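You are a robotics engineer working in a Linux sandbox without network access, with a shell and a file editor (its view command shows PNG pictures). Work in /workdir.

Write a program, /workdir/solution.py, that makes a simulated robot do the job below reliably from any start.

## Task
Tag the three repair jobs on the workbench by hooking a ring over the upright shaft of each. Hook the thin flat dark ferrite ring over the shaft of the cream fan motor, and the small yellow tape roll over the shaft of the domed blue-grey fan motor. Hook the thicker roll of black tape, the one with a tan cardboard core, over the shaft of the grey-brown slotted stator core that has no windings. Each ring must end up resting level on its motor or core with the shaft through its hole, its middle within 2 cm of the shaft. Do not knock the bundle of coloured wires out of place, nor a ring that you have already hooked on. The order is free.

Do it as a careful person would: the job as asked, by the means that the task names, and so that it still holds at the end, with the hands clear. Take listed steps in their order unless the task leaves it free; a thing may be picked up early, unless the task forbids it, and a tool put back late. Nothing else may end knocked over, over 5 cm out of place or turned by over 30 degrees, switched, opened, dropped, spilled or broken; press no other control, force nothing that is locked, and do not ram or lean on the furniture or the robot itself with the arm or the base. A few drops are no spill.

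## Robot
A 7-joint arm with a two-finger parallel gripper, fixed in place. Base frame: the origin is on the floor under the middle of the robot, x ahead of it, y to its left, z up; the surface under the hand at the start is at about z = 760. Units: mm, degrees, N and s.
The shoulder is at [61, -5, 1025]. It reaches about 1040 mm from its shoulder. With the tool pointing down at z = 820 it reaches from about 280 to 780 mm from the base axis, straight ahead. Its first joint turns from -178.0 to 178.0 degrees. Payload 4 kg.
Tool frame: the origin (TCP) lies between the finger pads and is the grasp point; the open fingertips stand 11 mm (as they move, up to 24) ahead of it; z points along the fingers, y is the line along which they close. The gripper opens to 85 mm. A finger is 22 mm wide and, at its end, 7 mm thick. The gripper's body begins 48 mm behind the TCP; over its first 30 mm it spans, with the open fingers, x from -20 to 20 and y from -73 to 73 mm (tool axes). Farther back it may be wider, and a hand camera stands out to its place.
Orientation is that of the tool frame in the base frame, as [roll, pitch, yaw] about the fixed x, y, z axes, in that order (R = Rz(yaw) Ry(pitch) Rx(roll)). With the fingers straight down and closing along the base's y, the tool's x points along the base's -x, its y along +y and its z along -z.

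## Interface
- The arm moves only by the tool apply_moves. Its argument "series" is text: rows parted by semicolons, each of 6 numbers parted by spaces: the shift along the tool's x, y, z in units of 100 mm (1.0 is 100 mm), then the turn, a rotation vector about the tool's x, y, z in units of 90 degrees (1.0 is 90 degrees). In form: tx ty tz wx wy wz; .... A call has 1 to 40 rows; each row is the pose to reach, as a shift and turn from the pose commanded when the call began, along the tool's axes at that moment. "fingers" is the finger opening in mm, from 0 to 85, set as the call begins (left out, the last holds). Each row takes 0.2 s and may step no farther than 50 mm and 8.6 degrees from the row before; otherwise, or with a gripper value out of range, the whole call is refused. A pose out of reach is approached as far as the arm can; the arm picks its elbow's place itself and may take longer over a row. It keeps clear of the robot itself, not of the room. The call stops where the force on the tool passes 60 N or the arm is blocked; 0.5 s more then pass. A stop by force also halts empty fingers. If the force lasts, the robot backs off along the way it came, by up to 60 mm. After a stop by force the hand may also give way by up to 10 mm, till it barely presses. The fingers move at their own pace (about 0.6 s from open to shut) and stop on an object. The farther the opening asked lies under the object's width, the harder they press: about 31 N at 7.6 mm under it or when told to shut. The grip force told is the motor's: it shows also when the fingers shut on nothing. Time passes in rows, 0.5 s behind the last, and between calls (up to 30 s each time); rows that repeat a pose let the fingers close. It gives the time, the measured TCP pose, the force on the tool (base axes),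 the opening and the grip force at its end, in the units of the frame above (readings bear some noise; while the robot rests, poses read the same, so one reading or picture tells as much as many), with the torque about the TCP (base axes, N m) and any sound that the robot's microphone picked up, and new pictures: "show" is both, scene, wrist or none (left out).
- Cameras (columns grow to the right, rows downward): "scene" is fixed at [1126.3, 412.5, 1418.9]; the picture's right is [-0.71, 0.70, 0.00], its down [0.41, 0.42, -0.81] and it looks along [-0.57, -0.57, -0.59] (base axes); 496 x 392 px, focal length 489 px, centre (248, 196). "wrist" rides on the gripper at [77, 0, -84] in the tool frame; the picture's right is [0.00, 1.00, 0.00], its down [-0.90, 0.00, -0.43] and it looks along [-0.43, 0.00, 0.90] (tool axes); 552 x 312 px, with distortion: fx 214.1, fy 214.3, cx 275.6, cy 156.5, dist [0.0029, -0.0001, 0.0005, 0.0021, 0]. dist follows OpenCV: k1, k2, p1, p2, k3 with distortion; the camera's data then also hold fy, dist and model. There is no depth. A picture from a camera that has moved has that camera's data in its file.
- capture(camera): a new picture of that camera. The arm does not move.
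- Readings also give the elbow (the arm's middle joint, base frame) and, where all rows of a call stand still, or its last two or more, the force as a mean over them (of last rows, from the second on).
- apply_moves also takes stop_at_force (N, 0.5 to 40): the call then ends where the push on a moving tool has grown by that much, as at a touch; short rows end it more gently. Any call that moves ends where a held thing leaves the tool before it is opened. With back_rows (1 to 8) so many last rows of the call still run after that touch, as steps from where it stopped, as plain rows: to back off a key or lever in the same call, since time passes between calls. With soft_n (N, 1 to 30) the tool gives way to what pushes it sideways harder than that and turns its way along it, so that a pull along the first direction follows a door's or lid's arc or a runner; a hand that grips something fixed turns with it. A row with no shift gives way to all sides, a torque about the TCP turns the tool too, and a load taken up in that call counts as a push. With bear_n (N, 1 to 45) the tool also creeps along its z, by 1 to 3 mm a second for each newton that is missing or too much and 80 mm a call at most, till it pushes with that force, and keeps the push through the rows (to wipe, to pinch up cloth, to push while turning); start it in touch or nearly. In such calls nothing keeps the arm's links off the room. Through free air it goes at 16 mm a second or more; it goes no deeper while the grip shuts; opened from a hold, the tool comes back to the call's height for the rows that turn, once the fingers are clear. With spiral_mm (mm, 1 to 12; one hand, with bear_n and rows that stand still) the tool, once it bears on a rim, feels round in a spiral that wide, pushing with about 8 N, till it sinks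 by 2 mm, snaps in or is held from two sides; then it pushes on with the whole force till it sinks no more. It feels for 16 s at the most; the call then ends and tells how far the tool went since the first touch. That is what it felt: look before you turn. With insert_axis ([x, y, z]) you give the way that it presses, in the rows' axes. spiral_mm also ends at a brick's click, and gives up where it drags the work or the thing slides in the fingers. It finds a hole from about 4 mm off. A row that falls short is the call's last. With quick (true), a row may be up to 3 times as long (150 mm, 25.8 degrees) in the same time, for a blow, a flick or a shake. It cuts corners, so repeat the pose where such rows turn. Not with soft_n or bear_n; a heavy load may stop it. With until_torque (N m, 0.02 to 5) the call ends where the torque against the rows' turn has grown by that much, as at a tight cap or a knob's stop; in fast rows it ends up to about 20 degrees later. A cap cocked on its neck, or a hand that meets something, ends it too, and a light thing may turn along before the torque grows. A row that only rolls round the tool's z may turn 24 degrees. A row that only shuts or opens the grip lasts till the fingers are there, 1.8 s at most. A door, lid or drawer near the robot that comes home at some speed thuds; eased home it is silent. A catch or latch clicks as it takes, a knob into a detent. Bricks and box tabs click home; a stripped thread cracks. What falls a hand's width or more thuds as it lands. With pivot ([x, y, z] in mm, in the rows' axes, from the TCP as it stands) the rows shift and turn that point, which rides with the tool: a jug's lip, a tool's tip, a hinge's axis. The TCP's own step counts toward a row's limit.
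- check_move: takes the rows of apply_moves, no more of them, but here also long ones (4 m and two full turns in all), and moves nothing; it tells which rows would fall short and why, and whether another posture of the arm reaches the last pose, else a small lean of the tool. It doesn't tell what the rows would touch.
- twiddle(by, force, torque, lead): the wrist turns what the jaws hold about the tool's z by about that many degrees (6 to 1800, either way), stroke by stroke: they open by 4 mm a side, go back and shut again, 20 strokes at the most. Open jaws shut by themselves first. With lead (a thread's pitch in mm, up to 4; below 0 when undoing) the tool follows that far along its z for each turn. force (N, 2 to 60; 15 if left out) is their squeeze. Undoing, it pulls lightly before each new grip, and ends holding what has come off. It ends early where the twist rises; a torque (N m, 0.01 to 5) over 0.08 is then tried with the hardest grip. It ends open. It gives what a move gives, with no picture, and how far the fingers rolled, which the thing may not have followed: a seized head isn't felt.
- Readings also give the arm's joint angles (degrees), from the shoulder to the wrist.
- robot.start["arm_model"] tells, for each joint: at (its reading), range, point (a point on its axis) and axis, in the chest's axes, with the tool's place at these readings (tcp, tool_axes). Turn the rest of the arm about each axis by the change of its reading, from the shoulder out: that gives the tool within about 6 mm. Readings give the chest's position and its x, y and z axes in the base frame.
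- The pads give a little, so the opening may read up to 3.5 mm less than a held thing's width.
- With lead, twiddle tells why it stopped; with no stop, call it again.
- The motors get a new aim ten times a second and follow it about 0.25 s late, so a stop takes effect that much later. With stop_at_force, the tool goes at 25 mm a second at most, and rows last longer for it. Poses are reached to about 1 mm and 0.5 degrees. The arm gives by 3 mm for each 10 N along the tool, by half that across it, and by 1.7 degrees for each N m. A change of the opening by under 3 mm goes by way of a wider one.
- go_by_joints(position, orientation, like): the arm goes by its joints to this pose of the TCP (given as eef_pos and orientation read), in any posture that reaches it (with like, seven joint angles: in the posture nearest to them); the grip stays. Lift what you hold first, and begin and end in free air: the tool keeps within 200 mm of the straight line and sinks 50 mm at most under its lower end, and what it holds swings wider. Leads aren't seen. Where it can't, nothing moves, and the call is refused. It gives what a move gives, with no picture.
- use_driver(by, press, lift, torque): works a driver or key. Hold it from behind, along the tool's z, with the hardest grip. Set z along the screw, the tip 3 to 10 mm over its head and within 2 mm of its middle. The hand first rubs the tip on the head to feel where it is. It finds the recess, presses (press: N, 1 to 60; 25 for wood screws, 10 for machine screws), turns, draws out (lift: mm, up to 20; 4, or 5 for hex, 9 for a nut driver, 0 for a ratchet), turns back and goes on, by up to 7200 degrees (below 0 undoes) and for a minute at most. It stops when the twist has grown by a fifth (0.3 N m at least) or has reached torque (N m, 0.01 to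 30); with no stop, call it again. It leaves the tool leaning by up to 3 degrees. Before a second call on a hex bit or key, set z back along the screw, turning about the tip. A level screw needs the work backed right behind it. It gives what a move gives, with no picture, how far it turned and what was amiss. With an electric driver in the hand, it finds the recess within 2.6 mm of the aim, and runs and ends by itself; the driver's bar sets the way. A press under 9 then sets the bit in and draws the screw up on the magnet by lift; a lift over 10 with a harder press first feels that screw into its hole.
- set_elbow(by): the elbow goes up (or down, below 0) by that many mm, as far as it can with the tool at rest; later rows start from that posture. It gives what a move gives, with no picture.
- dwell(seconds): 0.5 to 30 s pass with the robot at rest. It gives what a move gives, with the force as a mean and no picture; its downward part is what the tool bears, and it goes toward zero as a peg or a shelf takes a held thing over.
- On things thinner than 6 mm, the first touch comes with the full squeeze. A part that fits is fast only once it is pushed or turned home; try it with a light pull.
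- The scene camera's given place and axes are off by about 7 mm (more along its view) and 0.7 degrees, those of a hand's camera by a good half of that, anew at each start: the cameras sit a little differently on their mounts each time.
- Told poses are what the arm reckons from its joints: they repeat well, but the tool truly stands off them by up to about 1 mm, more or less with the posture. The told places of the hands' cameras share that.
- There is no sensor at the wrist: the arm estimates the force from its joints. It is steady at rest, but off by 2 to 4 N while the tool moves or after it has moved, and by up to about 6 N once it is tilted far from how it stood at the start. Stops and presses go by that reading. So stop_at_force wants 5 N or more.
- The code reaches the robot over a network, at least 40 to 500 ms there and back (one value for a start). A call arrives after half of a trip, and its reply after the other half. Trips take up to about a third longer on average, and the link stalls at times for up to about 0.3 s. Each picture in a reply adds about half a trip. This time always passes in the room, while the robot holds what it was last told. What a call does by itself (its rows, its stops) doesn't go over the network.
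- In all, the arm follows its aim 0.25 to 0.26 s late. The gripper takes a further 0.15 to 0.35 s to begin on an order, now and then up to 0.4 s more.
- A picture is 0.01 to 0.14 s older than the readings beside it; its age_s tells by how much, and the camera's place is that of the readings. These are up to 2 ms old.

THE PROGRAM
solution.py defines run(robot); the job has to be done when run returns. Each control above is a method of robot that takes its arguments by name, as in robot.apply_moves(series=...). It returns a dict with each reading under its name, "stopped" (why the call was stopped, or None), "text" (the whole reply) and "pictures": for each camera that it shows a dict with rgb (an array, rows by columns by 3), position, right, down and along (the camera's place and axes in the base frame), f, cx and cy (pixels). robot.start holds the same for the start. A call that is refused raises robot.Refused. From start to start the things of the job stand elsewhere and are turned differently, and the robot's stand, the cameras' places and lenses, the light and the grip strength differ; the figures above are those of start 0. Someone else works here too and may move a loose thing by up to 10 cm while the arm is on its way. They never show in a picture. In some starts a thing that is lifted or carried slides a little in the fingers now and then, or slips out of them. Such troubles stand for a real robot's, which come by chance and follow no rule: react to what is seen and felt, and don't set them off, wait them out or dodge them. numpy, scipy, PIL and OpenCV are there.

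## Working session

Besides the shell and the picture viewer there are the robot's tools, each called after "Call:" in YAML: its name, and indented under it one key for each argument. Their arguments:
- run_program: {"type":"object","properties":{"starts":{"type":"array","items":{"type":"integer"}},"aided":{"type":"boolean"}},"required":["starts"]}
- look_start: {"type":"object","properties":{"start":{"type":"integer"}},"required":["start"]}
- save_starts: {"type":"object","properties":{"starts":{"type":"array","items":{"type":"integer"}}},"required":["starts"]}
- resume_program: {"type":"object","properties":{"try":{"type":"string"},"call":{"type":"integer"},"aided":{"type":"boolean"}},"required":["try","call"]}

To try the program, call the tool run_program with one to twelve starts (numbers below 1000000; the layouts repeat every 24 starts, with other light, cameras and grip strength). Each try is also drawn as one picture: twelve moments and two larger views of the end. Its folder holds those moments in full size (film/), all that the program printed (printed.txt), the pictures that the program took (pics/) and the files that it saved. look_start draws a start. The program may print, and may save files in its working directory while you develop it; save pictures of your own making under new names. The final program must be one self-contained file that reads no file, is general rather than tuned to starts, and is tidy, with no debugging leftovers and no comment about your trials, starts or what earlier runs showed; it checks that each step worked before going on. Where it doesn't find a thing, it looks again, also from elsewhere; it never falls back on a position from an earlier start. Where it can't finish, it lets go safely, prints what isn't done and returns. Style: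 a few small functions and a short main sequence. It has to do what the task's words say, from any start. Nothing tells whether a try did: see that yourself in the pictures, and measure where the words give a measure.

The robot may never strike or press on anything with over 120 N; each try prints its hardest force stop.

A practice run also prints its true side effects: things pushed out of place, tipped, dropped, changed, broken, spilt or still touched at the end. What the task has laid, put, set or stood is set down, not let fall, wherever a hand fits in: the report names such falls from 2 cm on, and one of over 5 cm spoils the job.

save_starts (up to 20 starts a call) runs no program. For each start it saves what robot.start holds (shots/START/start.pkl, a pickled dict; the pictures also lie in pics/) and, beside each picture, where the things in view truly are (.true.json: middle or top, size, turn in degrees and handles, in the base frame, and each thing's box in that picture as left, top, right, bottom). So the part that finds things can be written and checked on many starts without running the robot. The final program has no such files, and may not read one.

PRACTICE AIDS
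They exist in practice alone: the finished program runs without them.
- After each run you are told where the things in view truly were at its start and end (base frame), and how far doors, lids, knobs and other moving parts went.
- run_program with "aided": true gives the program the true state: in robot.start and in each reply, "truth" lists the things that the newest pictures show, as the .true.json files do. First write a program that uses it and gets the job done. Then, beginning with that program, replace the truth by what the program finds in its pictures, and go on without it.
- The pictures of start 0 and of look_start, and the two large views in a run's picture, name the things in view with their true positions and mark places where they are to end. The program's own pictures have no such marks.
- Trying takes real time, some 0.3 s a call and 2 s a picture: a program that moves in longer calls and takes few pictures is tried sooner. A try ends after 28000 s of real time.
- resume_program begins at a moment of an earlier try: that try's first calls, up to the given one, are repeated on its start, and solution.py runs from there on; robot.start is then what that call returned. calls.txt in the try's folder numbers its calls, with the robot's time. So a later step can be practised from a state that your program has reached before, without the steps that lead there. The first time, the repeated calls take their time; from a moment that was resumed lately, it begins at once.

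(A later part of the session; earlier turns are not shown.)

View /workdir/v/m0.png

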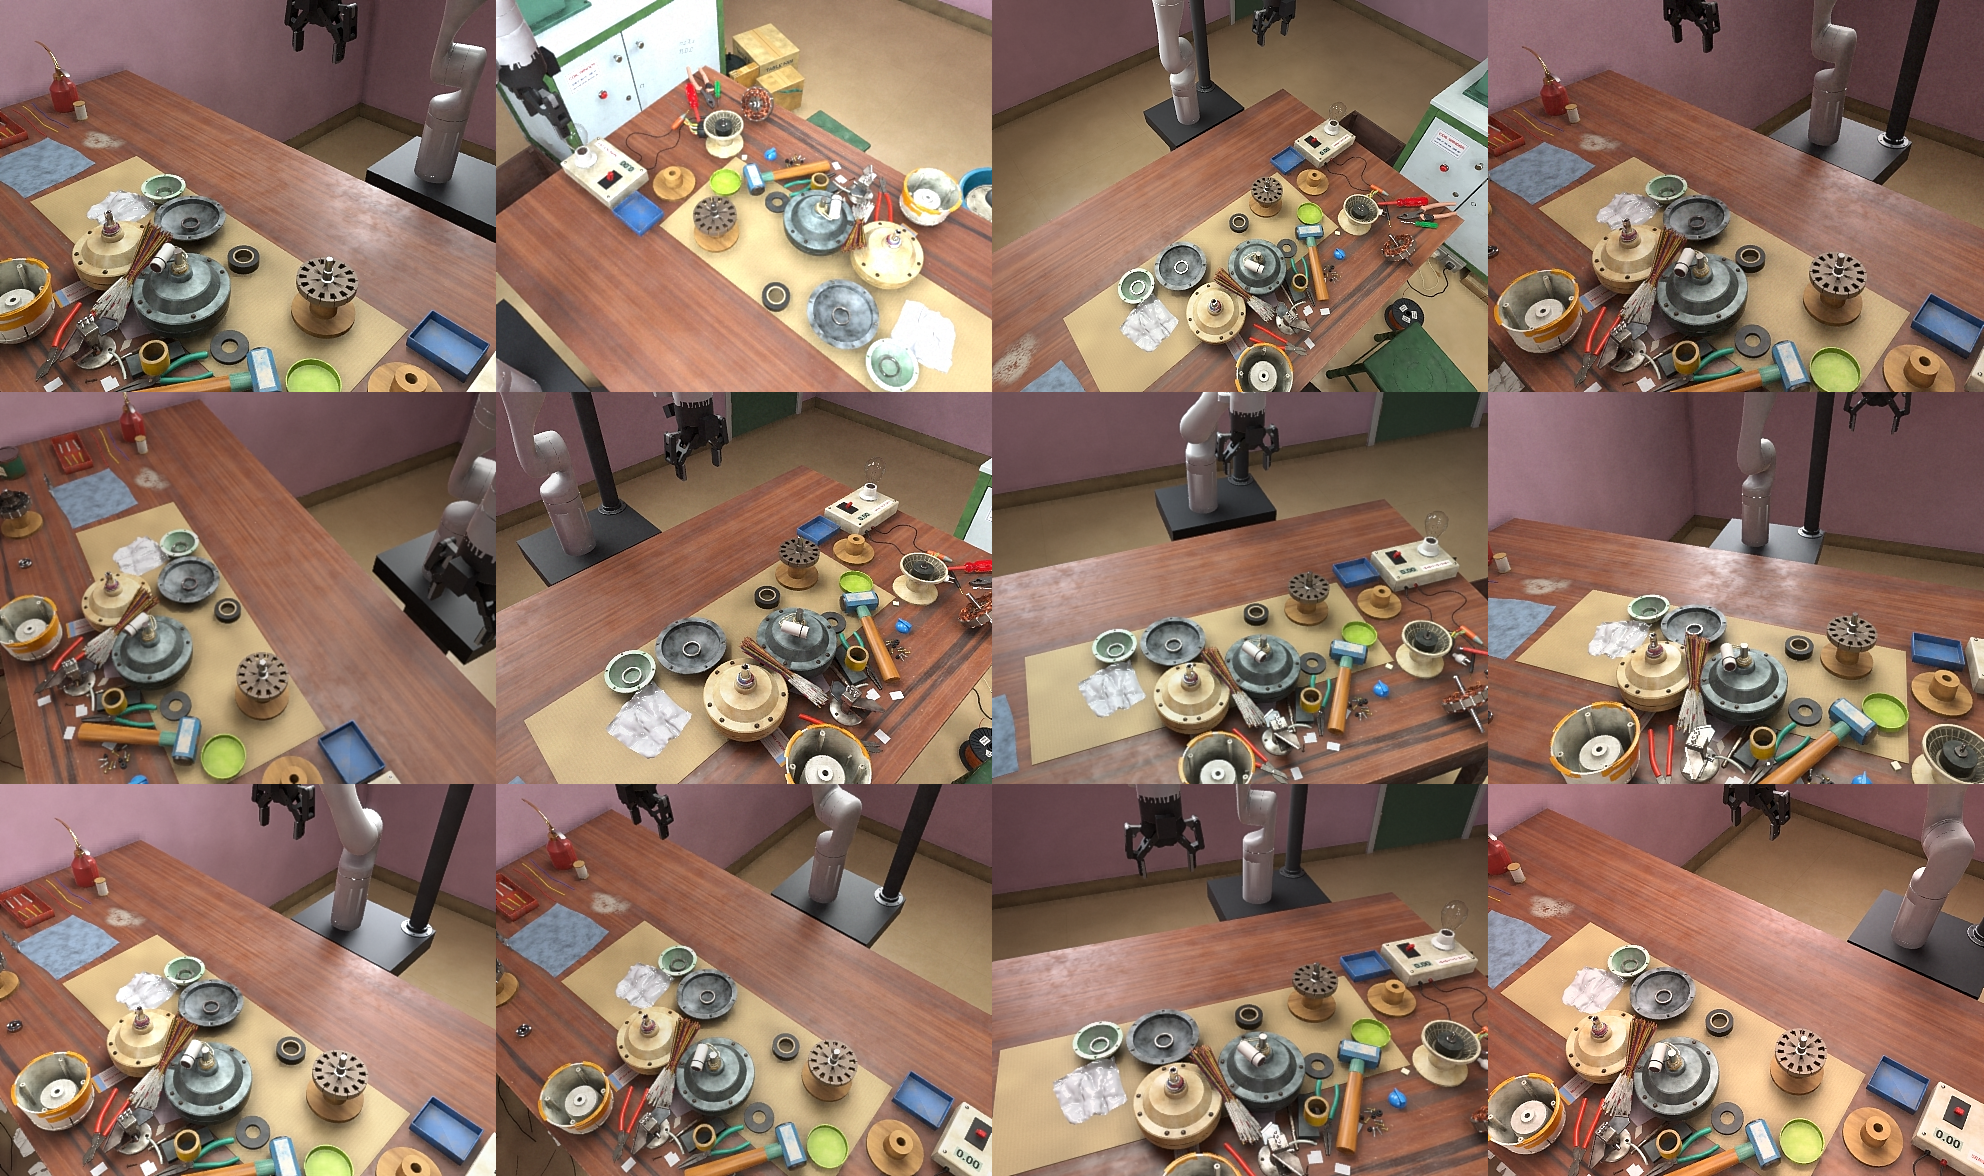

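View /workdir/v/m1.png

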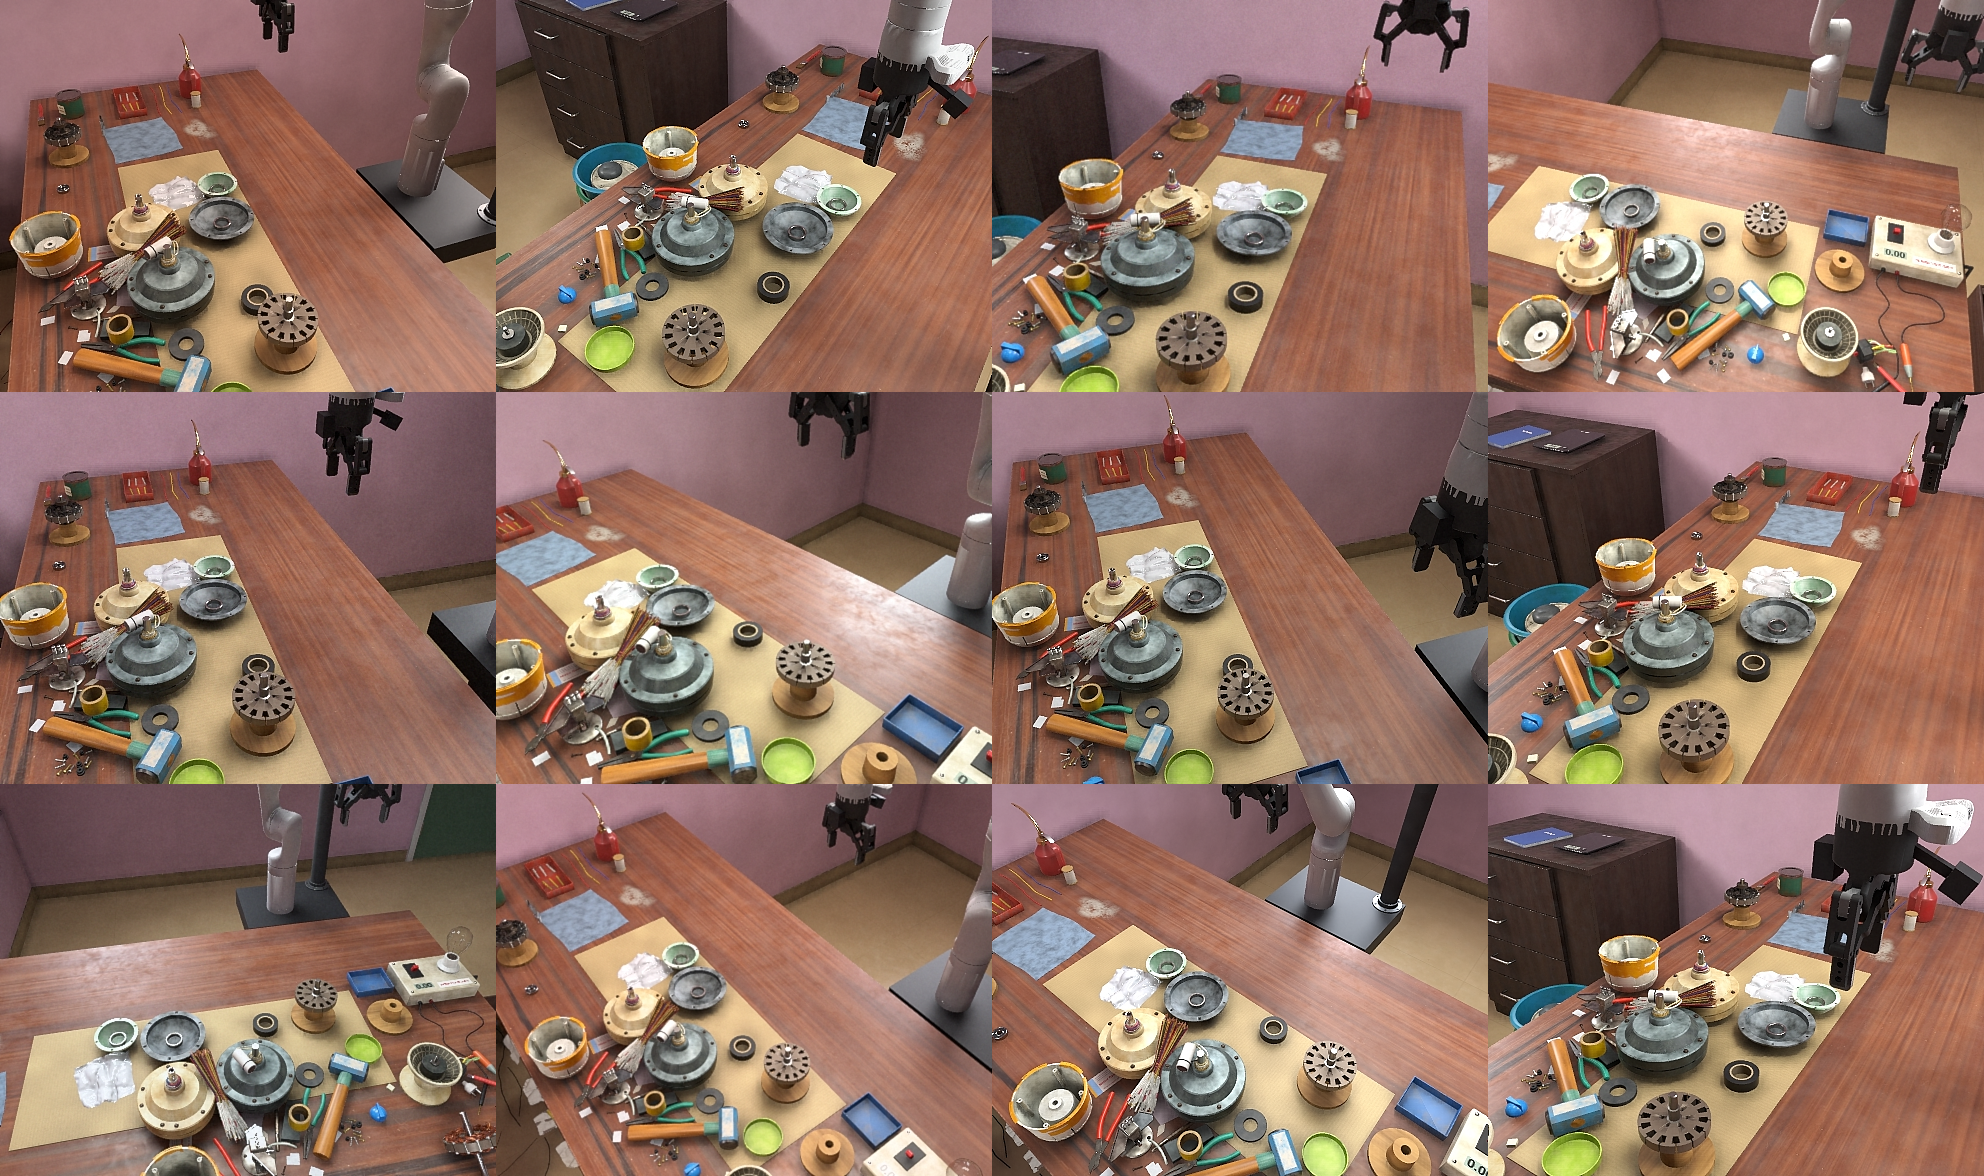

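```bash
cd /workdir; for n in "cream motor shaft" "grey motor shaft" "fan stand spindle" "wooden stator holder" "club hammer" "cardboard sheet" "grey motor cover" "green plastic lid"; do grep -x -A4 "$n" v/all.txt; done; grep -h -o '{"name": "[a-z ]*shaft[^}]*}' shots/*/pics/*.true.json | head; 
python3 -c "
import cv2,numpy as np
a=cv2.imread('/workdir/shots/7/pics/000_scene.png')[170:392,0:420]
b=cv2.imread('/workdir/shots/14/pics/000_scene.png')[130:392,0:420]
cv2.imwrite('/workdir/v/a.png',cv2.resize(np.vstack([a,b]),None,fx=3.2,fy=3.2,interpolation=cv2.INTER_CUBIC))
"
```

```text
cream motor shaft
    3 [778.0, 3.0, 868.0] turns [0.0, 0.0, 1.0] [778.0, 3.0, 855.0] -0.0 [0.0, 360.0]
    10 [778.0, -397.0, 868.0] turns [0.0, 0.0, 1.0] [778.0, -397.0, 855.0] -0.0 [0.0, 360.0]
    13 [778.0, -47.0, 868.0] turns [0.0, 0.0, 1.0] [778.0, -47.0, 855.0] -0.0 [0.0, 360.0]
fan stand spindle
grey motor shaft
    5 [760.0, 154.0, 870.0] turns [0.0, 0.0, 1.0] [752.0, 169.0, 855.0] 0.1 [0.0, 360.0]
    6 [810.0, -96.0, 870.0] turns [0.0, 0.0, 1.0] [802.0, -81.0, 855.0] 0.1 [0.0, 360.0]
    10 [760.0, -246.0, 870.0] turns [0.0, 0.0, 1.0] [752.0, -231.0, 855.0] 0.1 [0.0, 360.0]
    13 [760.0, 104.0, 870.0] turns [0.0, 0.0, 1.0] [752.0, 119.0, 855.0] 0.1 [0.0, 360.0]
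fan stand spindle
ferrite ring
    0 [805.0, 40.0, 767.0] [63.0, 63.0, 8.0] 90.0 0 [763.0, 771.0]
    1 [755.0, -109.0, 767.0] [63.0, 63.0, 8.0] 90.0 0 [763.0, 771.0]
    2 [755.0, -109.0, 767.0] [63.0, 63.0, 8.0] 90.0 0 [763.0, 771.0]
wooden stator holder
    1 [590.0, -50.0, 788.0] [110.0, 110.0, 50.0] 90.0 0 [763.0, 813.0]
    4 [640.0, 100.0, 788.0] [110.0, 110.0, 50.0] 90.0 0 [763.0, 813.0]
    5 [590.0, 350.0, 788.0] [110.0, 110.0, 50.0] 90.0 0 [763.0, 813.0]
    6 [640.0, 100.0, 788.0] [110.0, 110.0, 50.0] 90.0 0 [763.0, 813.0]
club hammer
cotton rag
    9 [718.0, -468.0, 761.0] [[610.0, -372.0, 761.0], [635.0, -588.0, 761.0], [834.0, -565.0, 762.0], [809.0, -351.0, 761.0]] 765.0 [[834.0, -565.0, 762.0], [809.0, -351.0, 761.0], [610.0, -372.0, 761.0], [635.0, -588.0, 761.0]] 1.0
cream fan motor
    0 [828.0, -247.0, 809.0] [156.0, 156.0, 92.0] 90.0 0 [763.0, 855.0]
cardboard sheet
    5 [661.0, 73.0, 762.0] [800.0, 290.0, 3.0] 90.0 0 [760.0, 763.0]
    10 [661.0, -327.0, 762.0] [800.0, 290.0, 3.0] 90.0 0 [760.0, 763.0]
    13 [661.0, 23.0, 762.0] [800.0, 290.0, 3.0] 90.0 0 [760.0, 763.0]
    16 [711.0, -177.0, 762.0] [800.0, 290.0, 3.0] 90.0 0 [760.0, 763.0]
grey motor cover
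    0 [653.0, -245.0, 778.0] [135.0, 128.0, 31.0] 90.0 0 [763.0, 794.0]
    3 [603.0, 5.0, 778.0] [135.0, 128.0, 31.0] 90.0 0 [763.0, 794.0]
    5 [603.0, 5.0, 778.0] [135.0, 128.0, 31.0] 90.0 0 [763.0, 794.0]
    6 [653.0, -245.0, 778.0] [135.0, 128.0, 31.0] 90.0 0 [763.0, 794.0]
green plastic lid
grey fan motor
    0 [802.0, -81.0, 809.0] [166.0, 166.0, 92.0] 90.0 0 [763.0, 855.0]
    1 [752.0, -231.0, 809.0] [166.0, 166.0, 92.0] 90.0 0 [763.0, 855.0]
    2 [752.0, -231.0, 809.0] [166.0, 166.0, 92.0] 90.0 0 [763.0, 855.0]
{"name": "grey motor shaft", "centre": [760.0, -246.0, 870.0], "moves": "turns", "axis": [0.0, 0.0, 1.0], "pivot": [752.0, -231.0, 855.0], "now": 0.1, "shut_open": [0.0, 360.0], "box": [245, 250, 278, 283]}
{"name": "cream motor shaft", "centre": [778.0, -397.0, 868.0], "moves": "turns", "axis": [0.0, 0.0, 1.0], "pivot": [778.0, -397.0, 855.0], "now": -0.0, "shut_open": [0.0, 360.0], "box": [174, 283, 193, 308]}
{"name": "grey motor shaft", "centre": [760.0, -246.0, 870.0], "moves": "turns", "axis": [0.0, 0.0, 1.0], "pivot": [752.0, -231.0, 855.0], "now": 0.1, "shut_open": [0.0, 360.0], "box": [297, 262, 326, 291]}
{"name": "cream motor shaft", "centre": [778.0, -397.0, 868.0], "moves": "turns", "axis": [0.0, 0.0, 1.0], "pivot": [778.0, -397.0, 855.0], "now": -0.0, "shut_open": [0.0, 360.0], "box": [232, 270, 246, 297]}
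{"name": "cream motor shaft", "centre": [778.0, -47.0, 868.0], "moves": "turns", "axis": [0.0, 0.0, 1.0], "pivot": [778.0, -47.0, 855.0], "now": -0.0, "shut_open": [0.0, 360.0], "box": [230, 155, 244, 175]}
{"name": "grey motor shaft", "centre": [760.0, 104.0, 870.0], "moves": "turns", "axis": [0.0, 0.0, 1.0], "pivot": [752.0, 119.0, 855.0], "now": 0.1, "shut_open": [0.0, 360.0], "box": [185, 196, 215, 224]}
{"name": "cream motor shaft", "centre": [778.0, -47.0, 868.0], "moves": "turns", "axis": [0.0, 0.0, 1.0], "pivot": [778.0, -47.0, 855.0], "now": -0.0, "shut_open": [0.0, 360.0], "box": [254, 256, 269, 281]}
{"name": "grey motor shaft", "centre": [760.0, 104.0, 870.0], "moves": "turns", "axis": [0.0, 0.0, 1.0], "pivot": [752.0, 119.0, 855.0], "now": 0.1, "shut_open": [0.0, 360.0], "box": [318, 248, 348, 276]}
{"name": "grey motor shaft", "centre": [810.0, -96.0, 870.0], "moves": "turns", "axis": [0.0, 0.0, 1.0], "pivot": [802.0, -81.0, 855.0], "now": 0.1, "shut_open": [0.0, 360.0], "box": [124, 218, 160, 248]}
{"name": "grey motor shaft", "centre": [810.0, -96.0, 870.0], "moves": "turns", "axis": [0.0, 0.0, 1.0], "pivot": [802.0, -81.0, 855.0], "now": 0.1, "shut_open": [0.0, 360.0], "box": [291, 281, 319, 307]}
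```

View /workdir/v/a.png

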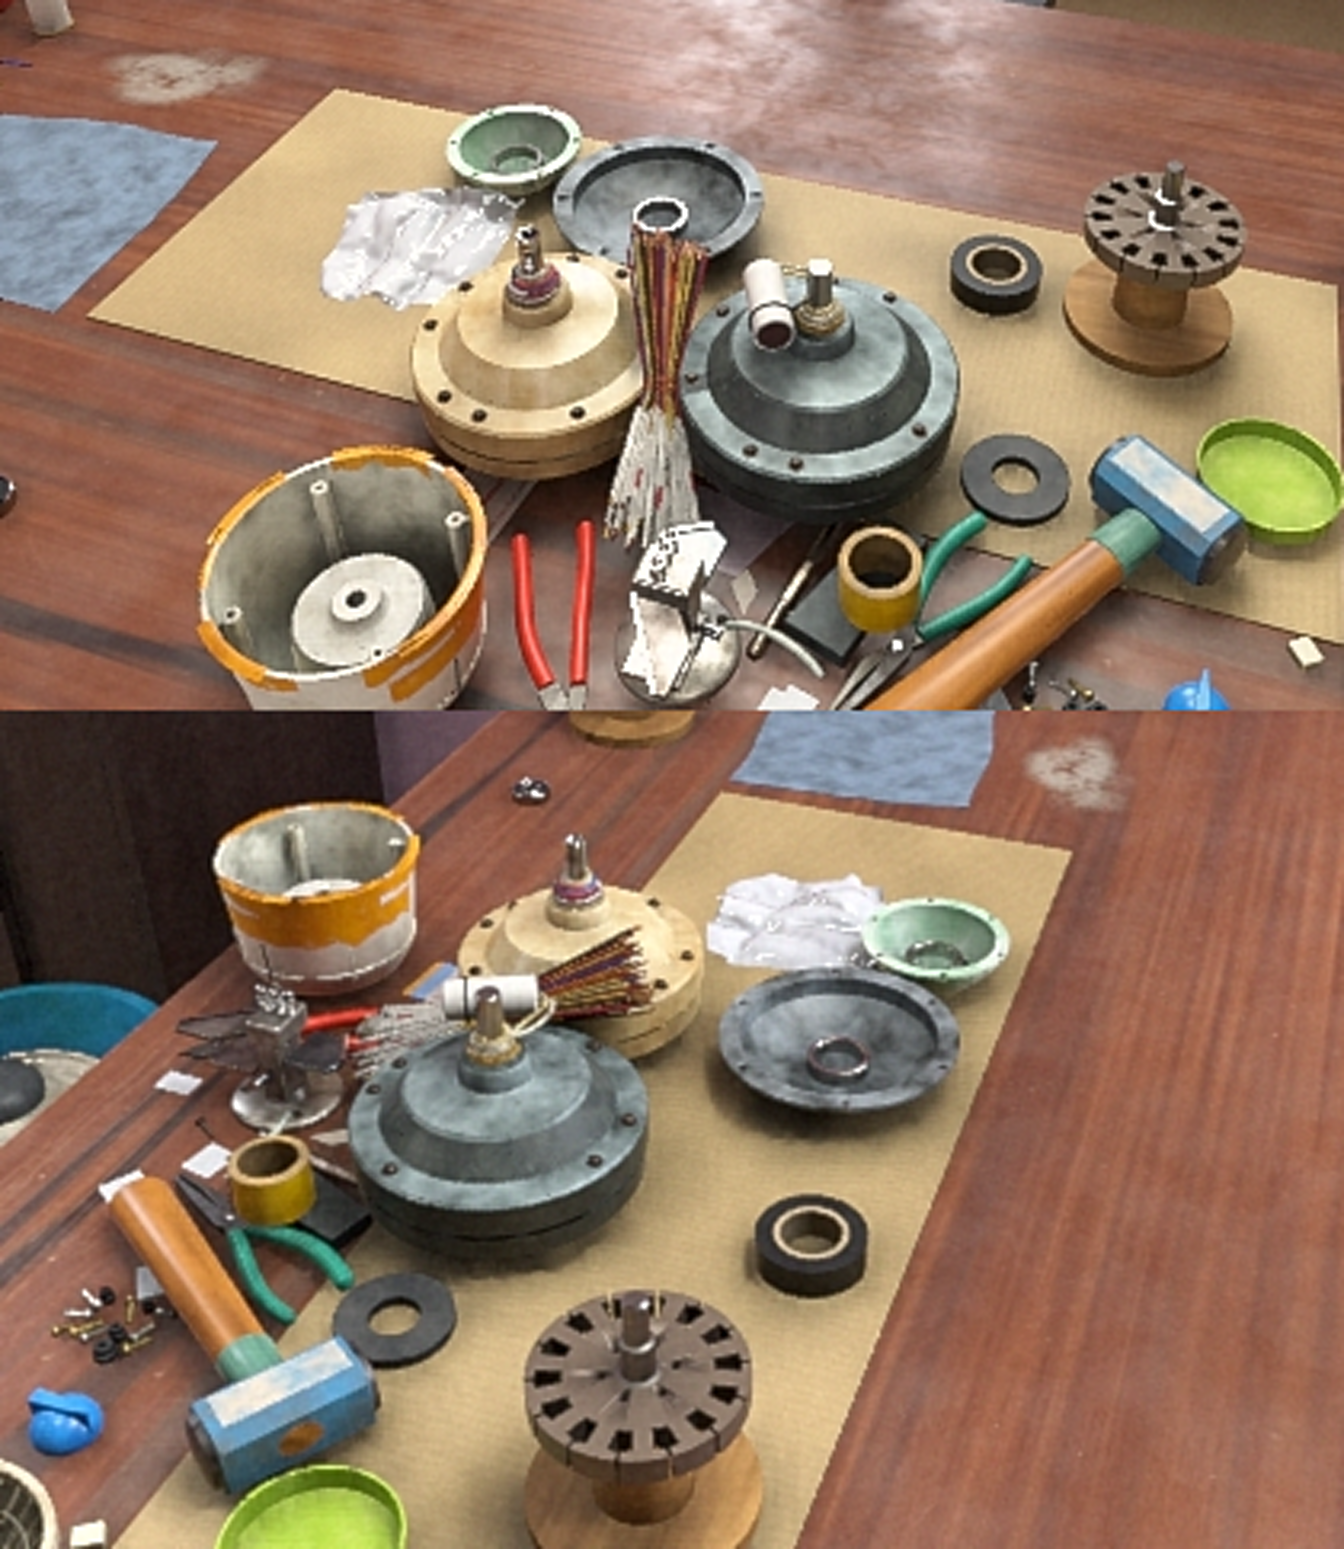

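Call:
look_start:
  start: 14

```text
clock: 0.0
eef_pos: [-107.2, -360.7, 1129.2]
orientation: [180.0, 0.0, 180.0]
wrist_force: [0.0, 0.0, 0.0]
ft_torque: [0.0, 0.0, 0.0]
gripper_width: 85.3
grip_force: 0.1
joint angles: [-96.8, 11.4, 23.6, 79.1, -4.5, 90.4, -60.1]
elbow: [44.0, -85.1, 1437.1]
chest position: [-0.0, -0.0, 1024.7]
chest axes: [[1.0, 0.0, 0.0], [0.0, 1.0, 0.0], [0.0, 0.0, 1.0]]
pictures: runs/003_start14/pics/000_scene.png, runs/003_start14/pics/000_wrist.png
```

View /workdir/runs/003_start14/pics/000_scene.png

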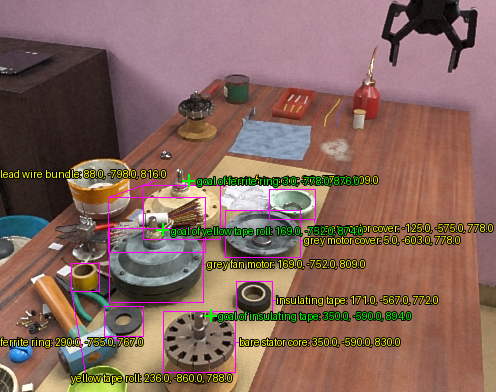

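```bash
cd /workdir; cat > tool.py <<'E'
E
rm tool.py; python3 -c "
import pickle
for s in (14,38,3,4):
  d=pickle.load(open(f'shots/{s}/start.pkl','rb'))
  print(d['arm_model']); print(d['pictures']['wrist']|{'rgb':0})
"
```

```text
{'at': [-96.77, 11.44, 23.59, 79.06, -4.55, 90.38, -60.1], 'range': [[-175.0, 175.0], [-126.0, 126.0], [-175.0, 175.0], [2.0, 145.0], [-175.0, 175.0], [-117.0, 117.0], [-175.0, 175.0]], 'point': [[60.0, 0.0, -128.4], [54.7, 0.6, 0.0], [43.4, -40.0, 206.2], [44.0, -84.6, 411.9], [-54.4, -268.5, 413.0], [-107.1, -360.4, 413.8], [-107.0, -360.6, 246.3]], 'axis': [[0.0, 0.0, 1.0], [0.993, -0.118, 0.0], [0.0234, 0.1969, -0.9801], [0.8638, -0.4976, -0.0794], [0.4987, 0.8668, -0.0076], [0.8668, -0.4987, -0.0001], [0.0006, 0.0008, 1.0]], 'slides': [False, False, False, False, False, False, False], 'tcp': [-107.1, -360.7, 104.3], 'tool_axes': [[-1.0, 0.0003, 0.0006], [0.0003, 1.0, -0.0008], [-0.0006, -0.0008, -1.0]]}
{'position': array([-184.3, -360.5, 1213.3]), 'right': array([-0.e+00,  1.e+00, -6.e-04]), 'down': array([9.029e-01, 3.000e-04, 4.299e-01]), 'along': array([ 4.299e-01, -6.000e-04, -9.029e-01]), 'f': 214.1, 'cx': 275.6, 'cy': 156.5, 'fy': 214.3, 'dist': array([ 0.0029, -0.0001,  0.0005,  0.0021,  0.    ]), 'model': 'radial', 'age_s': 0.102, 'rgb': 0}
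{'at': [-31.6, 25.84, 16.94, 66.67, -7.2, 88.43, -132.79], 'range': [[-175.0, 175.0], [-126.0, 126.0], [-175.0, 175.0], [2.0, 145.0], [-175.0, 175.0], [-117.0, 117.0], [-175.0, 175.0]], 'point': [[60.0, 0.0, -128.4], [57.2, -4.6, 0.0], [131.9, -58.0, 189.4], [214.6, -101.8, 377.9], [361.0, -250.1, 371.6], [433.2, -327.6, 368.8], [433.3, -327.8, 201.3]], 'axis': [[0.0, 0.0, 1.0], [0.5239, 0.8518, 0.0], [-0.3712, 0.2283, -0.9001], [0.7246, 0.6774, -0.127], [-0.6802, 0.7325, 0.0264], [0.7327, 0.6805, -0.0017], [0.0005, 0.0018, 1.0]], 'slides': [False, False, False, False, False, False, False], 'tcp': [433.2, -328.0, 59.3], 'tool_axes': [[-1.0, -0.0017, 0.0005], [-0.0017, 1.0, -0.0018], [-0.0005, -0.0018, -1.0]]}
{'position': array([ 356.4, -328.1, 1168.4]), 'right': array([-0.0019,  1.    , -0.0018]), 'down': array([0.9023, 0.0025, 0.4311]), 'along': array([ 4.311e-01, -8.000e-04, -9.023e-01]), 'f': 214.1, 'cx': 275.6, 'cy': 156.5, 'fy': 214.3, 'dist': array([ 0.0029, -0.0001,  0.0005,  0.0021,  0.    ]), 'model': 'radial', 'age_s': 0.111, 'rgb': 0}
{'at': [5.37, 13.29, 35.45, 83.19, -7.69, 85.96, -150.1], 'range': [[-175.0, 175.0], [-126.0, 126.0], [-175.0, 175.0], [2.0, 145.0], [-175.0, 175.0], [-117.0, 117.0], [-175.0, 175.0]], 'point': [[60.0, 0.0, -128.4], [60.5, -5.4, 0.0], [109.3, -7.2, 204.7], [160.5, 2.9, 408.6], [343.9, -95.3, 393.1], [435.6, -147.8, 385.6], [435.6, -147.6, 218.1]], 'axis': [[0.0, 0.0, 1.0], [-0.0936, 0.9956, 0.0], [-0.2289, -0.0215, -0.9732], [0.4858, 0.8639, -0.1334], [-0.8648, 0.4972, 0.0706], [0.4984, 0.8669, 0.0002], [0.0001, -0.0003, 1.0]], 'slides': [False, False, False, False, False, False, False], 'tcp': [435.6, -147.5, 76.1], 'tool_axes': [[-1.0, -0.0001, 0.0001], [-0.0001, 1.0, 0.0003], [-0.0001, 0.0003, -1.0]]}
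{'position': array([ 358.8, -147.5, 1185.4]), 'right': array([-8.e-04,  1.e+00,  7.e-04]), 'down': array([9.032e-01, 4.000e-04, 4.293e-01]), 'along': array([ 0.4293,  0.001 , -0.9032]), 'f': 214.1, 'cx': 275.6, 'cy': 156.5, 'fy': 214.3, 'dist': array([ 0.0029, -0.0001,  0.0005,  0.0021,  0.    ]), 'model': 'radial', 'age_s': 0.087, 'rgb': 0}
{'at': [30.61, 18.98, -9.63, 75.45, 3.13, 85.79, 140.09], 'range': [[-175.0, 175.0], [-126.0, 126.0], [-175.0, 175.0], [2.0, 145.0], [-175.0, 175.0], [-117.0, 117.0], [-175.0, 175.0]], 'point': [[60.0, 0.0, -128.4], [62.7, -4.6, 0.0], [124.9, 24.7, 198.9], [179.7, 64.5, 398.2], [335.0, 202.8, 383.4], [415.9, 270.8, 375.7], [415.9, 271.0, 208.3]], 'axis': [[0.0, 0.0, 1.0], [-0.5092, 0.8607, 0.0], [-0.2799, -0.1656, -0.9456], [-0.6381, 0.768, 0.0544], [-0.7646, -0.6404, 0.0727], [-0.6421, 0.7666, -0.0001], [-0.0006, -0.0004, 1.0]], 'slides': [False, False, False, False, False, False, False], 'tcp': [416.0, 271.1, 66.2], 'tool_axes': [[-1.0, -0.0006, -0.0006], [-0.0006, 1.0, 0.0004], [0.0006, 0.0004, -1.0]]}
{'position': array([ 339. ,  270.9, 1175.2]), 'right': array([-2.e-04,  1.e+00, -2.e-04]), 'down': array([9.019e-01, 2.000e-04, 4.319e-01]), 'along': array([ 4.319e-01, -1.000e-04, -9.019e-01]), 'f': 214.1, 'cx': 275.6, 'cy': 156.5, 'fy': 214.3, 'dist': array([ 0.0029, -0.0001,  0.0005,  0.0021,  0.    ]), 'model': 'radial', 'age_s': 0.05, 'rgb': 0}
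```

```bash
cd /workdir; mkdir -p dev; cat > dev/base.py <<'E'
import numpy as np, pickle, cv2
from scipy.spatial.transform import Rotation as Rot

def lean(az, tilt):
    return Rot.from_euler('xyz', [180, -tilt, az], degrees=True)

class Arm:
    def __init__(s, robot):
        s.r = robot; s.last = robot.start; s.log = []
    @property
    def p(s): return np.array(s.last['eef_pos'], float)
    @property
    def R(s): return Rot.from_euler('xyz', s.last['orientation'], degrees=True)
    def keep(s, rep, tag=''):
        s.last = rep
        if rep.get('pictures'):
            s.log.append(dict(rep, tag=tag))
            pickle.dump(s.log, open('log.pkl', 'wb'))
        print(tag, np.round(rep['eef_pos'],1), rep['orientation'], 'F', rep['wrist_force'], 'w', rep['gripper_width'], rep['grip_force'], rep['stopped'], 'q', rep['joint angles'])
        return rep
    def move(s, p, R=None, step=40, turn=7, hold=1, tag='', **kw):
        R = s.R if R is None else R
        d = s.R.inv().apply(np.array(p) - s.p); w = (s.R.inv() * R).as_rotvec(degrees=True)
        n = int(max(1, np.ceil(np.linalg.norm(d) / step), np.ceil(np.linalg.norm(w) / turn)))
        fr = list(np.arange(1, n + 1) / n) + [1] * hold
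        rows = '; '.join(' '.join('%.5f' % v for v in np.r_[d * f / 100, w * f / 90]) for f in fr)
        return s.keep(s.r.apply_moves(series=rows, **kw), tag)
    def home(s, az, r=600, z=1080):
        p = [60 + r * np.cos(np.radians(az)), r * np.sin(np.radians(az)), z]
        return s.keep(s.r.go_by_joints(position=p, orientation=[180, -25, az], like=[az, 30, 0, 60, 0, 65, 0]), 'home')
def bearing(p): return np.degrees(np.arctan2(p[1], p[0] - 60))
def truth(rep):
    t = rep['truth']
    if isinstance(t, dict): t = t.get('things', t)
    return {x['name']: x for x in t}
E
cat dev/base.py > solution.py; cat >> solution.py <<'E'
def run(robot):
    print(type(robot.start['truth']), str(robot.start['truth'])[:300])
    a = Arm(robot)
    T = truth(robot.start)
    g = np.array(T['grey fan motor']['centre'])
    a.home(bearing(g))
    print(a.last['text'])
    def look(name, c, z, az=None, tilt=25):
        az = bearing(c) if az is None else az
        R = lean(az, tilt)
        cam = R.apply([77, 0, -84])
        a.move([c[0] - cam[0], c[1] - cam[1], z], R, show='wrist', tag=name, fingers=85)
    look('over', g, 1050)
    for n, z in (('bare stator core', 940), ('insulating tape', 900), ('ferrite ring', 900), ('yellow tape roll', 920), ('grey fan motor', 920), ('cream fan motor', 920)):
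        c = np.array(T[n]['centre'])
        a.move([a.p[0], a.p[1], 950])
        look(n, c, 950)
        look(n, c, z)
    # side views of the shafts
    for n in ('cream fan motor', 'grey fan motor', 'bare stator core'):
        c = np.array(T[n]['centre']); c[2] = 870
        for daz in (-30, 30):
            az = bearing(c) + daz
            R = lean(az, 60)
            u = np.array([np.cos(np.radians(az)), np.sin(np.radians(az)), 0])
            a.move([a.p[0], a.p[1], 960])
            p = c - 110 * u; p[2] = 960
            a.move(p, R); p[2] = 925
            a.move(p, R, show='both', tag=n + ' side')
E
```

```text
(no output)
```

Call:
run_program:
  starts: [0]
  aided: true

```text
start 0: the program ran to its end; ended at 67 s after 38 calls; force stops 0; side effects: none; picture: runs/004_start0/film.png
truly, at the start (base frame, mm): ferrite ring middle [805.0, 40.0, 767.0], turned 90.0 degrees; cream fan motor middle [828.0, -247.0, 809.0], turned 90.0 degrees; yellow tape roll middle [910.0, -14.0, 788.0], turned 90.0 degrees; grey fan motor middle [802.0, -81.0, 809.0], turned 90.0 degrees; insulating tape middle [650.0, -87.0, 773.0], turned 18.0 degrees; bare stator core middle [640.0, 100.0, 830.0], turned 90.0 degrees; lead wire bundle middle [848.0, -162.0, 816.0], turned 18.0 degrees; grey motor cover middle [653.0, -245.0, 778.0], turned 90.0 degrees
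truly, at the end (base frame, mm): ferrite ring middle [805.0, 40.0, 767.0], turned 90.0 degrees; cream fan motor middle [828.0, -247.0, 809.0], turned 90.0 degrees; yellow tape roll middle [910.0, -14.0, 788.0], turned 90.0 degrees; grey fan motor middle [802.0, -81.0, 809.0], turned 90.0 degrees; insulating tape middle [650.0, -87.0, 773.0], turned 18.0 degrees; bare stator core middle [640.0, 100.0, 830.0], turned 90.0 degrees; lead wire bundle middle [848.0, -162.0, 816.0], turned 18.0 degrees; wooden stator holder middle [640.0, 100.0, 788.0], turned 90.0 degrees; grey motor shaft middle [810.0, -96.0, 870.0], turned to 0.1 degrees (shut 0.0, open 360.0); blue screw tray middle [555.0, 285.0, 771.0], turned 90.0 degrees; green plastic lid middle [765.0, 180.0, 771.0], turned 90.0 degrees; cardboard sheet middle [711.0, -177.0, 762.0], turned 90.0 degrees; wooden stator holder middle [680.0, 285.0, 785.0], turned 90.0 degrees; club hammer middle [891.0, 71.0, 778.0], turned -34.0 degrees; grey motor cover middle [653.0, -245.0, 778.0], turned 90.0 degrees; test board switch middle [571.0, 395.0, 816.0], turned to -0.0 degrees (shut 0.0, open 44.0)
truly, parts that move: grey motor shaft turns from 0 (shut) to 360 (open) degrees: 0.1 at the start, 0.1 to 0.1 on the way, 0.1 at the end; cream motor shaft turns from 0 (shut) to 360 (open) degrees: -0 at the start, -0 to -0 on the way, -0 at the end; paper press lever turns from 0 (shut) to 31 (open) degrees: -0 at the start, -0 to -0 on the way, -0 at the end; green long-nose pliers handle turns from 2 (shut) to -22 (open) degrees: -0 at the start, -0 to -0 on the way, -0 at the end; test board switch turns from 0 (shut) to 44 (open) degrees: -0 at the start, -0 to -0 on the way, -0 at the end; red wire stripper handle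 turns from 10 (shut) to -14 (open) degrees: 0 at the start, 0 to 0 on the way, 0 at the end; fan stand spindle turns from 0 (shut) to 360 (open) degrees: -0 at the start, -0 to -0 on the way, -0 at the end
0, -25.2, -17.8] F [2.2, 0.1, -0.5] w 85.3 0.0 None q [-20.4, 53.2, -6.7, 51.5, 7.1, 50.4, -3.5]
 [ 794.6 -235.5  960.3] [180.0, -25.2, -17.8] F [-0.7, -0.4, -3.2] w 85.3 0.2 None q [-20.3, 51.7, -6.8, 47.1, 6.7, 56.3, -3.0]
 [ 755.4 -165.2  959.8] [179.5, -60.1, -47.7] F [-0.5, 0.5, 1.4] w 85.3 0.2 None q [35.6, 55.4, 58.3, 91.4, 18.0, 11.1, -74.9]
cream fan motor side [ 753.7 -166.2  925.3] [-179.7, -60.0, -48.0] F [2.8, -1.7, -0.1] w 85.3 0.0 None q [35.6, 59.5, 58.8, 93.2, 16.3, 6.7, -76.9]
 [ 754.1 -166.1  960.1] [-179.7, -59.9, -48.0] F [1.2, 0.5, -0.1] w 85.3 0.1 None q [35.4, 54.9, 58.2, 92.0, 17.5, 10.1, -74.1]
 [ 720.1 -269.4  959.6] [179.7, -60.2, 12.3] F [-1.3, 2.8, -1.0] w 85.3 0.1 None q [-14.6, 48.8, 42.4, 92.0, 72.9, -67.5, -60.9]
cream fan motor side [ 720.6 -270.6  925. ] [-179.9, -59.7, 12.0] F [-0.6, 2.6, -0.2] w 85.3 0.1 None q [-15.1, 52.4, 41.8, 92.5, 70.0, -68.2, -57.7]
 [ 720.1 -270.4  961. ] [180.0, -59.7, 12.0] F [0.7, -0.4, -1.5] w 85.3 0.1 None q [-14.6, 48.7, 42.6, 91.5, 73.9, -67.4, -61.9]
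 [712.4 -16.4 959. ] [179.6, -60.0, -35.7] F [2.0, 0.3, 1.0] w 85.3 0.1 None q [56.4, 54.4, 65.8, 104.1, 2.5, 4.6, -61.5]
grey fan motor side [713.3 -15.9 925.2] [-179.3, -60.2, -36.6] F [2.9, 0.1, 1.3] w 85.3 0.0 None q [55.6, 58.6, 64.5, 105.3, 0.2, 0.8, -63.3]
 [713.1 -15.9 960.4] [-179.3, -60.1, -36.6] F [0.9, 1.6, -0.8] w 85.3 0.0 None q [56.4, 54.3, 65.9, 104.2, 1.8, 4.3, -61.0]
 [ 700.9 -125.7  959.5] [179.9, -59.9, 23.9] F [0.4, 2.7, 0.1] w 85.3 0.0 None q [-4.1, 43.3, 41.4, 103.4, 74.5, -68.9, -52.8]
grey fan motor side [ 701.7 -124.6  925.4] [179.9, -59.9, 23.9] F [-0.1, 0.9, 0.3] w 85.3 0.1 None q [-4.6, 47.3, 40.6, 104.4, 70.6, -70.2, -48.4]
 [ 701.6 -124.6  960.3] [-180.0, -60.0, 23.7] F [1.0, 3.1, 0.1] w 85.3 0.1 None q [-4.0, 43.2, 41.3, 103.4, 74.4, -68.7, -52.8]
 [537.7 138.1 960. ] [-179.8, -59.9, -20.6] F [0.6, 0.3, 1.3] w 85.3 0.1 None q [94.9, 50.4, 77.4, 129.7, -29.0, -2.8, -33.1]
bare stator core side [536.8 137.  925.1] [179.8, -60.2, -19.9] F [-0.6, 0.9, 0.0] w 85.3 0.0 None q [91.0, 52.9, 70.0, 131.5, -30.6, -9.3, -35.6]
 [536.4 137.3 960. ] [179.9, -60.0, -20.0] F [1.2, 0.7, 1.5] w 85.3 0.1 None q [94.8, 50.0, 77.2, 130.1, -29.0, -3.6, -32.6]
 [556.   29.5 960. ] [179.8, -60.0, 39.9] F [-0.4, 2.6, -2.0] w 85.3 0.1 None q [-40.4, 28.5, -18.7, 127.7, 82.4, -44.0, -27.0]
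bare stator core side [555.   29.9 924.7] [179.8, -60.0, 39.8] F [0.4, 2.5, -0.1] w 85.3 0.1 None q [-39.4, 34.3, -17.6, 129.4, 76.0, -44.8, -16.5]
```

```bash
cd /workdir; ls runs/004_start0 runs/004_start0/pics | head -80; head -c 3500 runs/004_start0/printed.txt; cat > dev/mont.py <<'E'
import sys,cv2,numpy as np,glob
def mont(files,out,cols=2,scale=1.7,crop=None):
    ims=[]
    for f in files:
        im=cv2.imread(f) if isinstance(f,str) else f
        if crop: im=im[crop[1]:crop[3],crop[0]:crop[2]]
        im=cv2.resize(im,None,fx=scale,fy=scale,interpolation=cv2.INTER_CUBIC)
        if isinstance(f,str): cv2.putText(im,'/'.join(f.split('/')[-3::2]),(4,14),0,0.45,(0,255,255),1)
        ims.append(im)
    H=max(i.shape[0] for i in ims);W=max(i.shape[1] for i in ims)
    ims=[cv2.copyMakeBorder(i,0,H-i.shape[0],0,W-i.shape[1],0) for i in ims]
    while len(ims)%cols: ims.append(np.zeros_like(ims[0]))
    cv2.imwrite(out,np.vstack([np.hstack(ims[i:i+cols]) for i in range(0,len(ims),cols)]))
if __name__=='__main__':
    mont(sys.argv[4:],sys.argv[1],int(sys.argv[2]),float(sys.argv[3]))
E
```

```text
runs/004_start0:
calls.txt
film
film.png
log.pkl
pics
printed.txt
solution.py

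runs/004_start0/pics:
000_scene.json
000_scene.png
000_wrist.json
000_wrist.png
003_wrist.json
003_wrist.png
005_wrist.json
005_wrist.png
006_wrist.json
006_wrist.png
009_wrist.json
009_wrist.png
010_wrist.json
010_wrist.png
013_wrist.json
013_wrist.png
014_wrist.json
014_wrist.png
016_wrist.json
016_wrist.png
018_wrist.json
018_wrist.png
020_wrist.json
020_wrist.png
022_wrist.json
022_wrist.png
024_wrist.json
024_wrist.png
025_wrist.json
025_wrist.png
029_scene.json
029_scene.png
029_wrist.json
029_wrist.png
032_scene.json
032_scene.png
032_wrist.json
032_wrist.png
035_scene.json
035_scene.png
035_wrist.json
035_wrist.png
038_scene.json
038_scene.png
038_wrist.json
038_wrist.png
041_scene.json
041_scene.png
041_wrist.json
041_wrist.png
045_scene.json
045_scene.png
045_wrist.json
045_wrist.png
<class 'list'> [{'name': 'ferrite ring', 'centre': [805.0, 40.0, 767.0], 'size': [63.0, 63.0, 8.0], 'yaw': 90.0, 'tilt': 0, 'foot_top_z': [763.0, 771.0]}, {'name': 'cream fan motor', 'centre': [828.0, -247.0, 809.0], 'size': [156.0, 156.0, 92.0], 'yaw': 90.0, 'tilt': 0, 'foot_top_z': [763.0, 855.0]}, {'name': 'yel
home [ 656.6  -65.4 1079.9] [-179.8, -25.2, -6.4] F [-0.9, 0.7, -0.2] w 85.3 0.0 None q [-13.8, 22.8, -11.2, 77.5, 6.1, 55.1, -4.4]
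clock: 8.1
eef_pos: [656.6, -65.4, 1079.9]
orientation: [-179.8, -25.2, -6.4]
wrist_force: [-0.9, 0.7, -0.2]
ft_torque: [-0.22, -0.21, -0.17]
gripper_width: 85.3
grip_force: 0.0
joint angles: [-13.8, 22.8, -11.2, 77.5, 6.1, 55.1, -4.4]
elbow: [216.1, -43.9, 1412.9]
chest position: [-0.1, -0.3, 1024.8]
chest axes: [[1.0, 0.0, 0.0], [0.0, 1.0, 0.0], [0.0, 0.0, 1.0]]
over [ 767.3  -76.5 1049.7] [179.9, -24.8, -6.2] F [2.7, -0.1, -0.2] w 85.3 0.1 None q [-10.2, 40.1, -9.2, 53.5, 7.7, 62.1, -3.9]
 [767.8 -77.2 950.1] [179.9, -24.8, -6.2] F [1.6, 1.5, 0.1] w 85.3 0.1 None q [-10.3, 43.1, -8.2, 66.2, 8.3, 46.3, -5.1]
bare stator core [605.7  94.5 949.9] [-180.0, -25.0, 10.0] F [0.1, 0.3, -0.9] w 85.3 0.1 None q [-0.4, 24.1, -13.9, 101.5, 12.1, 30.4, -10.2]
bare stator core [606.4  93.5 940. ] [-179.9, -24.9, 9.9] F [1.3, 1.6, -2.3] w 85.3 0.1 None q [-0.3, 25.0, -13.5, 102.2, 12.4, 28.9, -10.4]
 [606.   93.5 950.2] [-180.0, -25.0, 9.9] F [0.9, 1.3, -2.1] w 85.3 0.0 None q [-0.6, 24.1, -13.9, 101.4, 11.9, 30.5, -9.9]
insulating tape [615.5 -82.1 950. ] [-179.8, -24.9, -8.7] F [-0.7, 1.0, -0.4] w 85.3 0.0 None q [-14.8, 24.6, -8.6, 100.1, 7.5, 30.8, -6.6]
insulating tape [616.  -81.8 900.3] [179.8, -25.2, -8.5] F [-0.2, -0.1, 1.1] w 85.3 0.1 None q [-12.8, 28.8, -6.3, 104.4, 9.3, 22.1, -8.5]
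 [616.1 -81.8 950.1] [179.8, -25.2, -8.6] F [0.2, 0.5, 0.0] w 85.3 0.1 None q [-14.0, 24.5, -7.9, 100.4, 7.8, 30.3, -7.0]
ferrite ring [770.3  38.9 948.8] [179.8, -24.6, 3.5] F [-0.4, -0.2, -0.7] w 85.3 0.1 None q [-2.4, 43.4, -11.1, 66.2, 11.1, 46.6, -6.4]
ferrite ring [771.5  38.  900.4] [-179.8, -25.2, 2.8] F [1.2, 0.3, 0.8] w 85.3 0.0 None q [-2.3, 46.0, -10.1, 70.8, 11.5, 38.9, -7.7]
 [770.8  37.8 949.9] [-179.8, -25.1, 2.8] F [0.2, 0.1, -0.6] w 85.3 0.1 None q [-2.5, 43.1, -10.8, 66.8, 10.6, 45.8, -6.6]
yellow tape roll [876.2 -12.8 949.9] [179.9, -25.2, -0.6] F [0.0, -0.6, 1.0] w 85.3 0.0 None q [-2.9, 62.0, -9.3, 27.3, 9.2, 65.8, -2.2]
yellow tape roll [875.7 -13.3 920. ] [-179.8, -24.9, -1.3] F [0.4, -0.2, 1.6] w 85.3 0.1 None q [-3.2, 62.5, -9.1, 31.4, 9.2, 61.5, -3.0]
 [875.4 -13.1 949.5] [-179.8, -24.9, -1.3] F [0.7, 1.0, -0.3] w 85.3 0.0 None q [-2.9, 62.2, -9.0, 26.8, 8.9, 66.4, -2.6]
grey fan motor [768.8 -78.3 951.1] [179.5, -25.1, -5.9] F [0.8, 0.7, -1.0] w 85.3 0.1 None q [-10.4, 43.1, -8.3, 66.3, 8.7, 46.1, -5.1]
grey fan motor [767.5 -75.8 919.4] [-179.7, -24.9, -6.2] F [0.4, -0.7, 0.8] w 85.3 0.0 None q [-10.6, 44.6, -8.4, 69.3, 8.5, 41.6, -5.3]
 [767.7 -76.8 951. ] [-179.7, -25.0, -6.2] F [1.2, -0.7, -0.9] w 85.3 0.1 None q [-11.5, 43.1, -10.1, 66.4, 9.5, 46.1, -5.6]
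cream fan motor [ 795.2 -236.9  949.6] [-179.7, -24.8, -17.9] F [0.6, 3.7, 0.2] w 85.3 0.1 None q [-20.6, 52.6, -7.1, 47.1, 6.7, 55.8, -2.9]
cream fan motor [ 794.8 -235.4  919.6] [180.0, -25.2, -17.8] F [2.2, 0.1, -0.5] w 85.3 0.0 None q [-20.4, 53.2, -6.7, 51.5, 7.1, 50.4, -3.5]
 [ 794.6 -235.5  960.3] [180.0, -25.2, -17.8] F [-0.7, -0.4, -3.2] w 85.3 0.2 None q [-20.3, 51.7, -6.8, 47.1, 6.7, 56.3, -3.0]
 [ 755.4 -165.2  959.8] [179
```

```bash
cd /workdir; P=runs/004_start0/pics; python3 dev/mont.py v/a.png 2 1.8 $P/{003,006,010,014,018,022}_wrist.png;  python3 dev/mont.py v/b.png 2 1.8 $P/{025,029,032,035,038,041}_wrist.png
```

```text
(no output)
```

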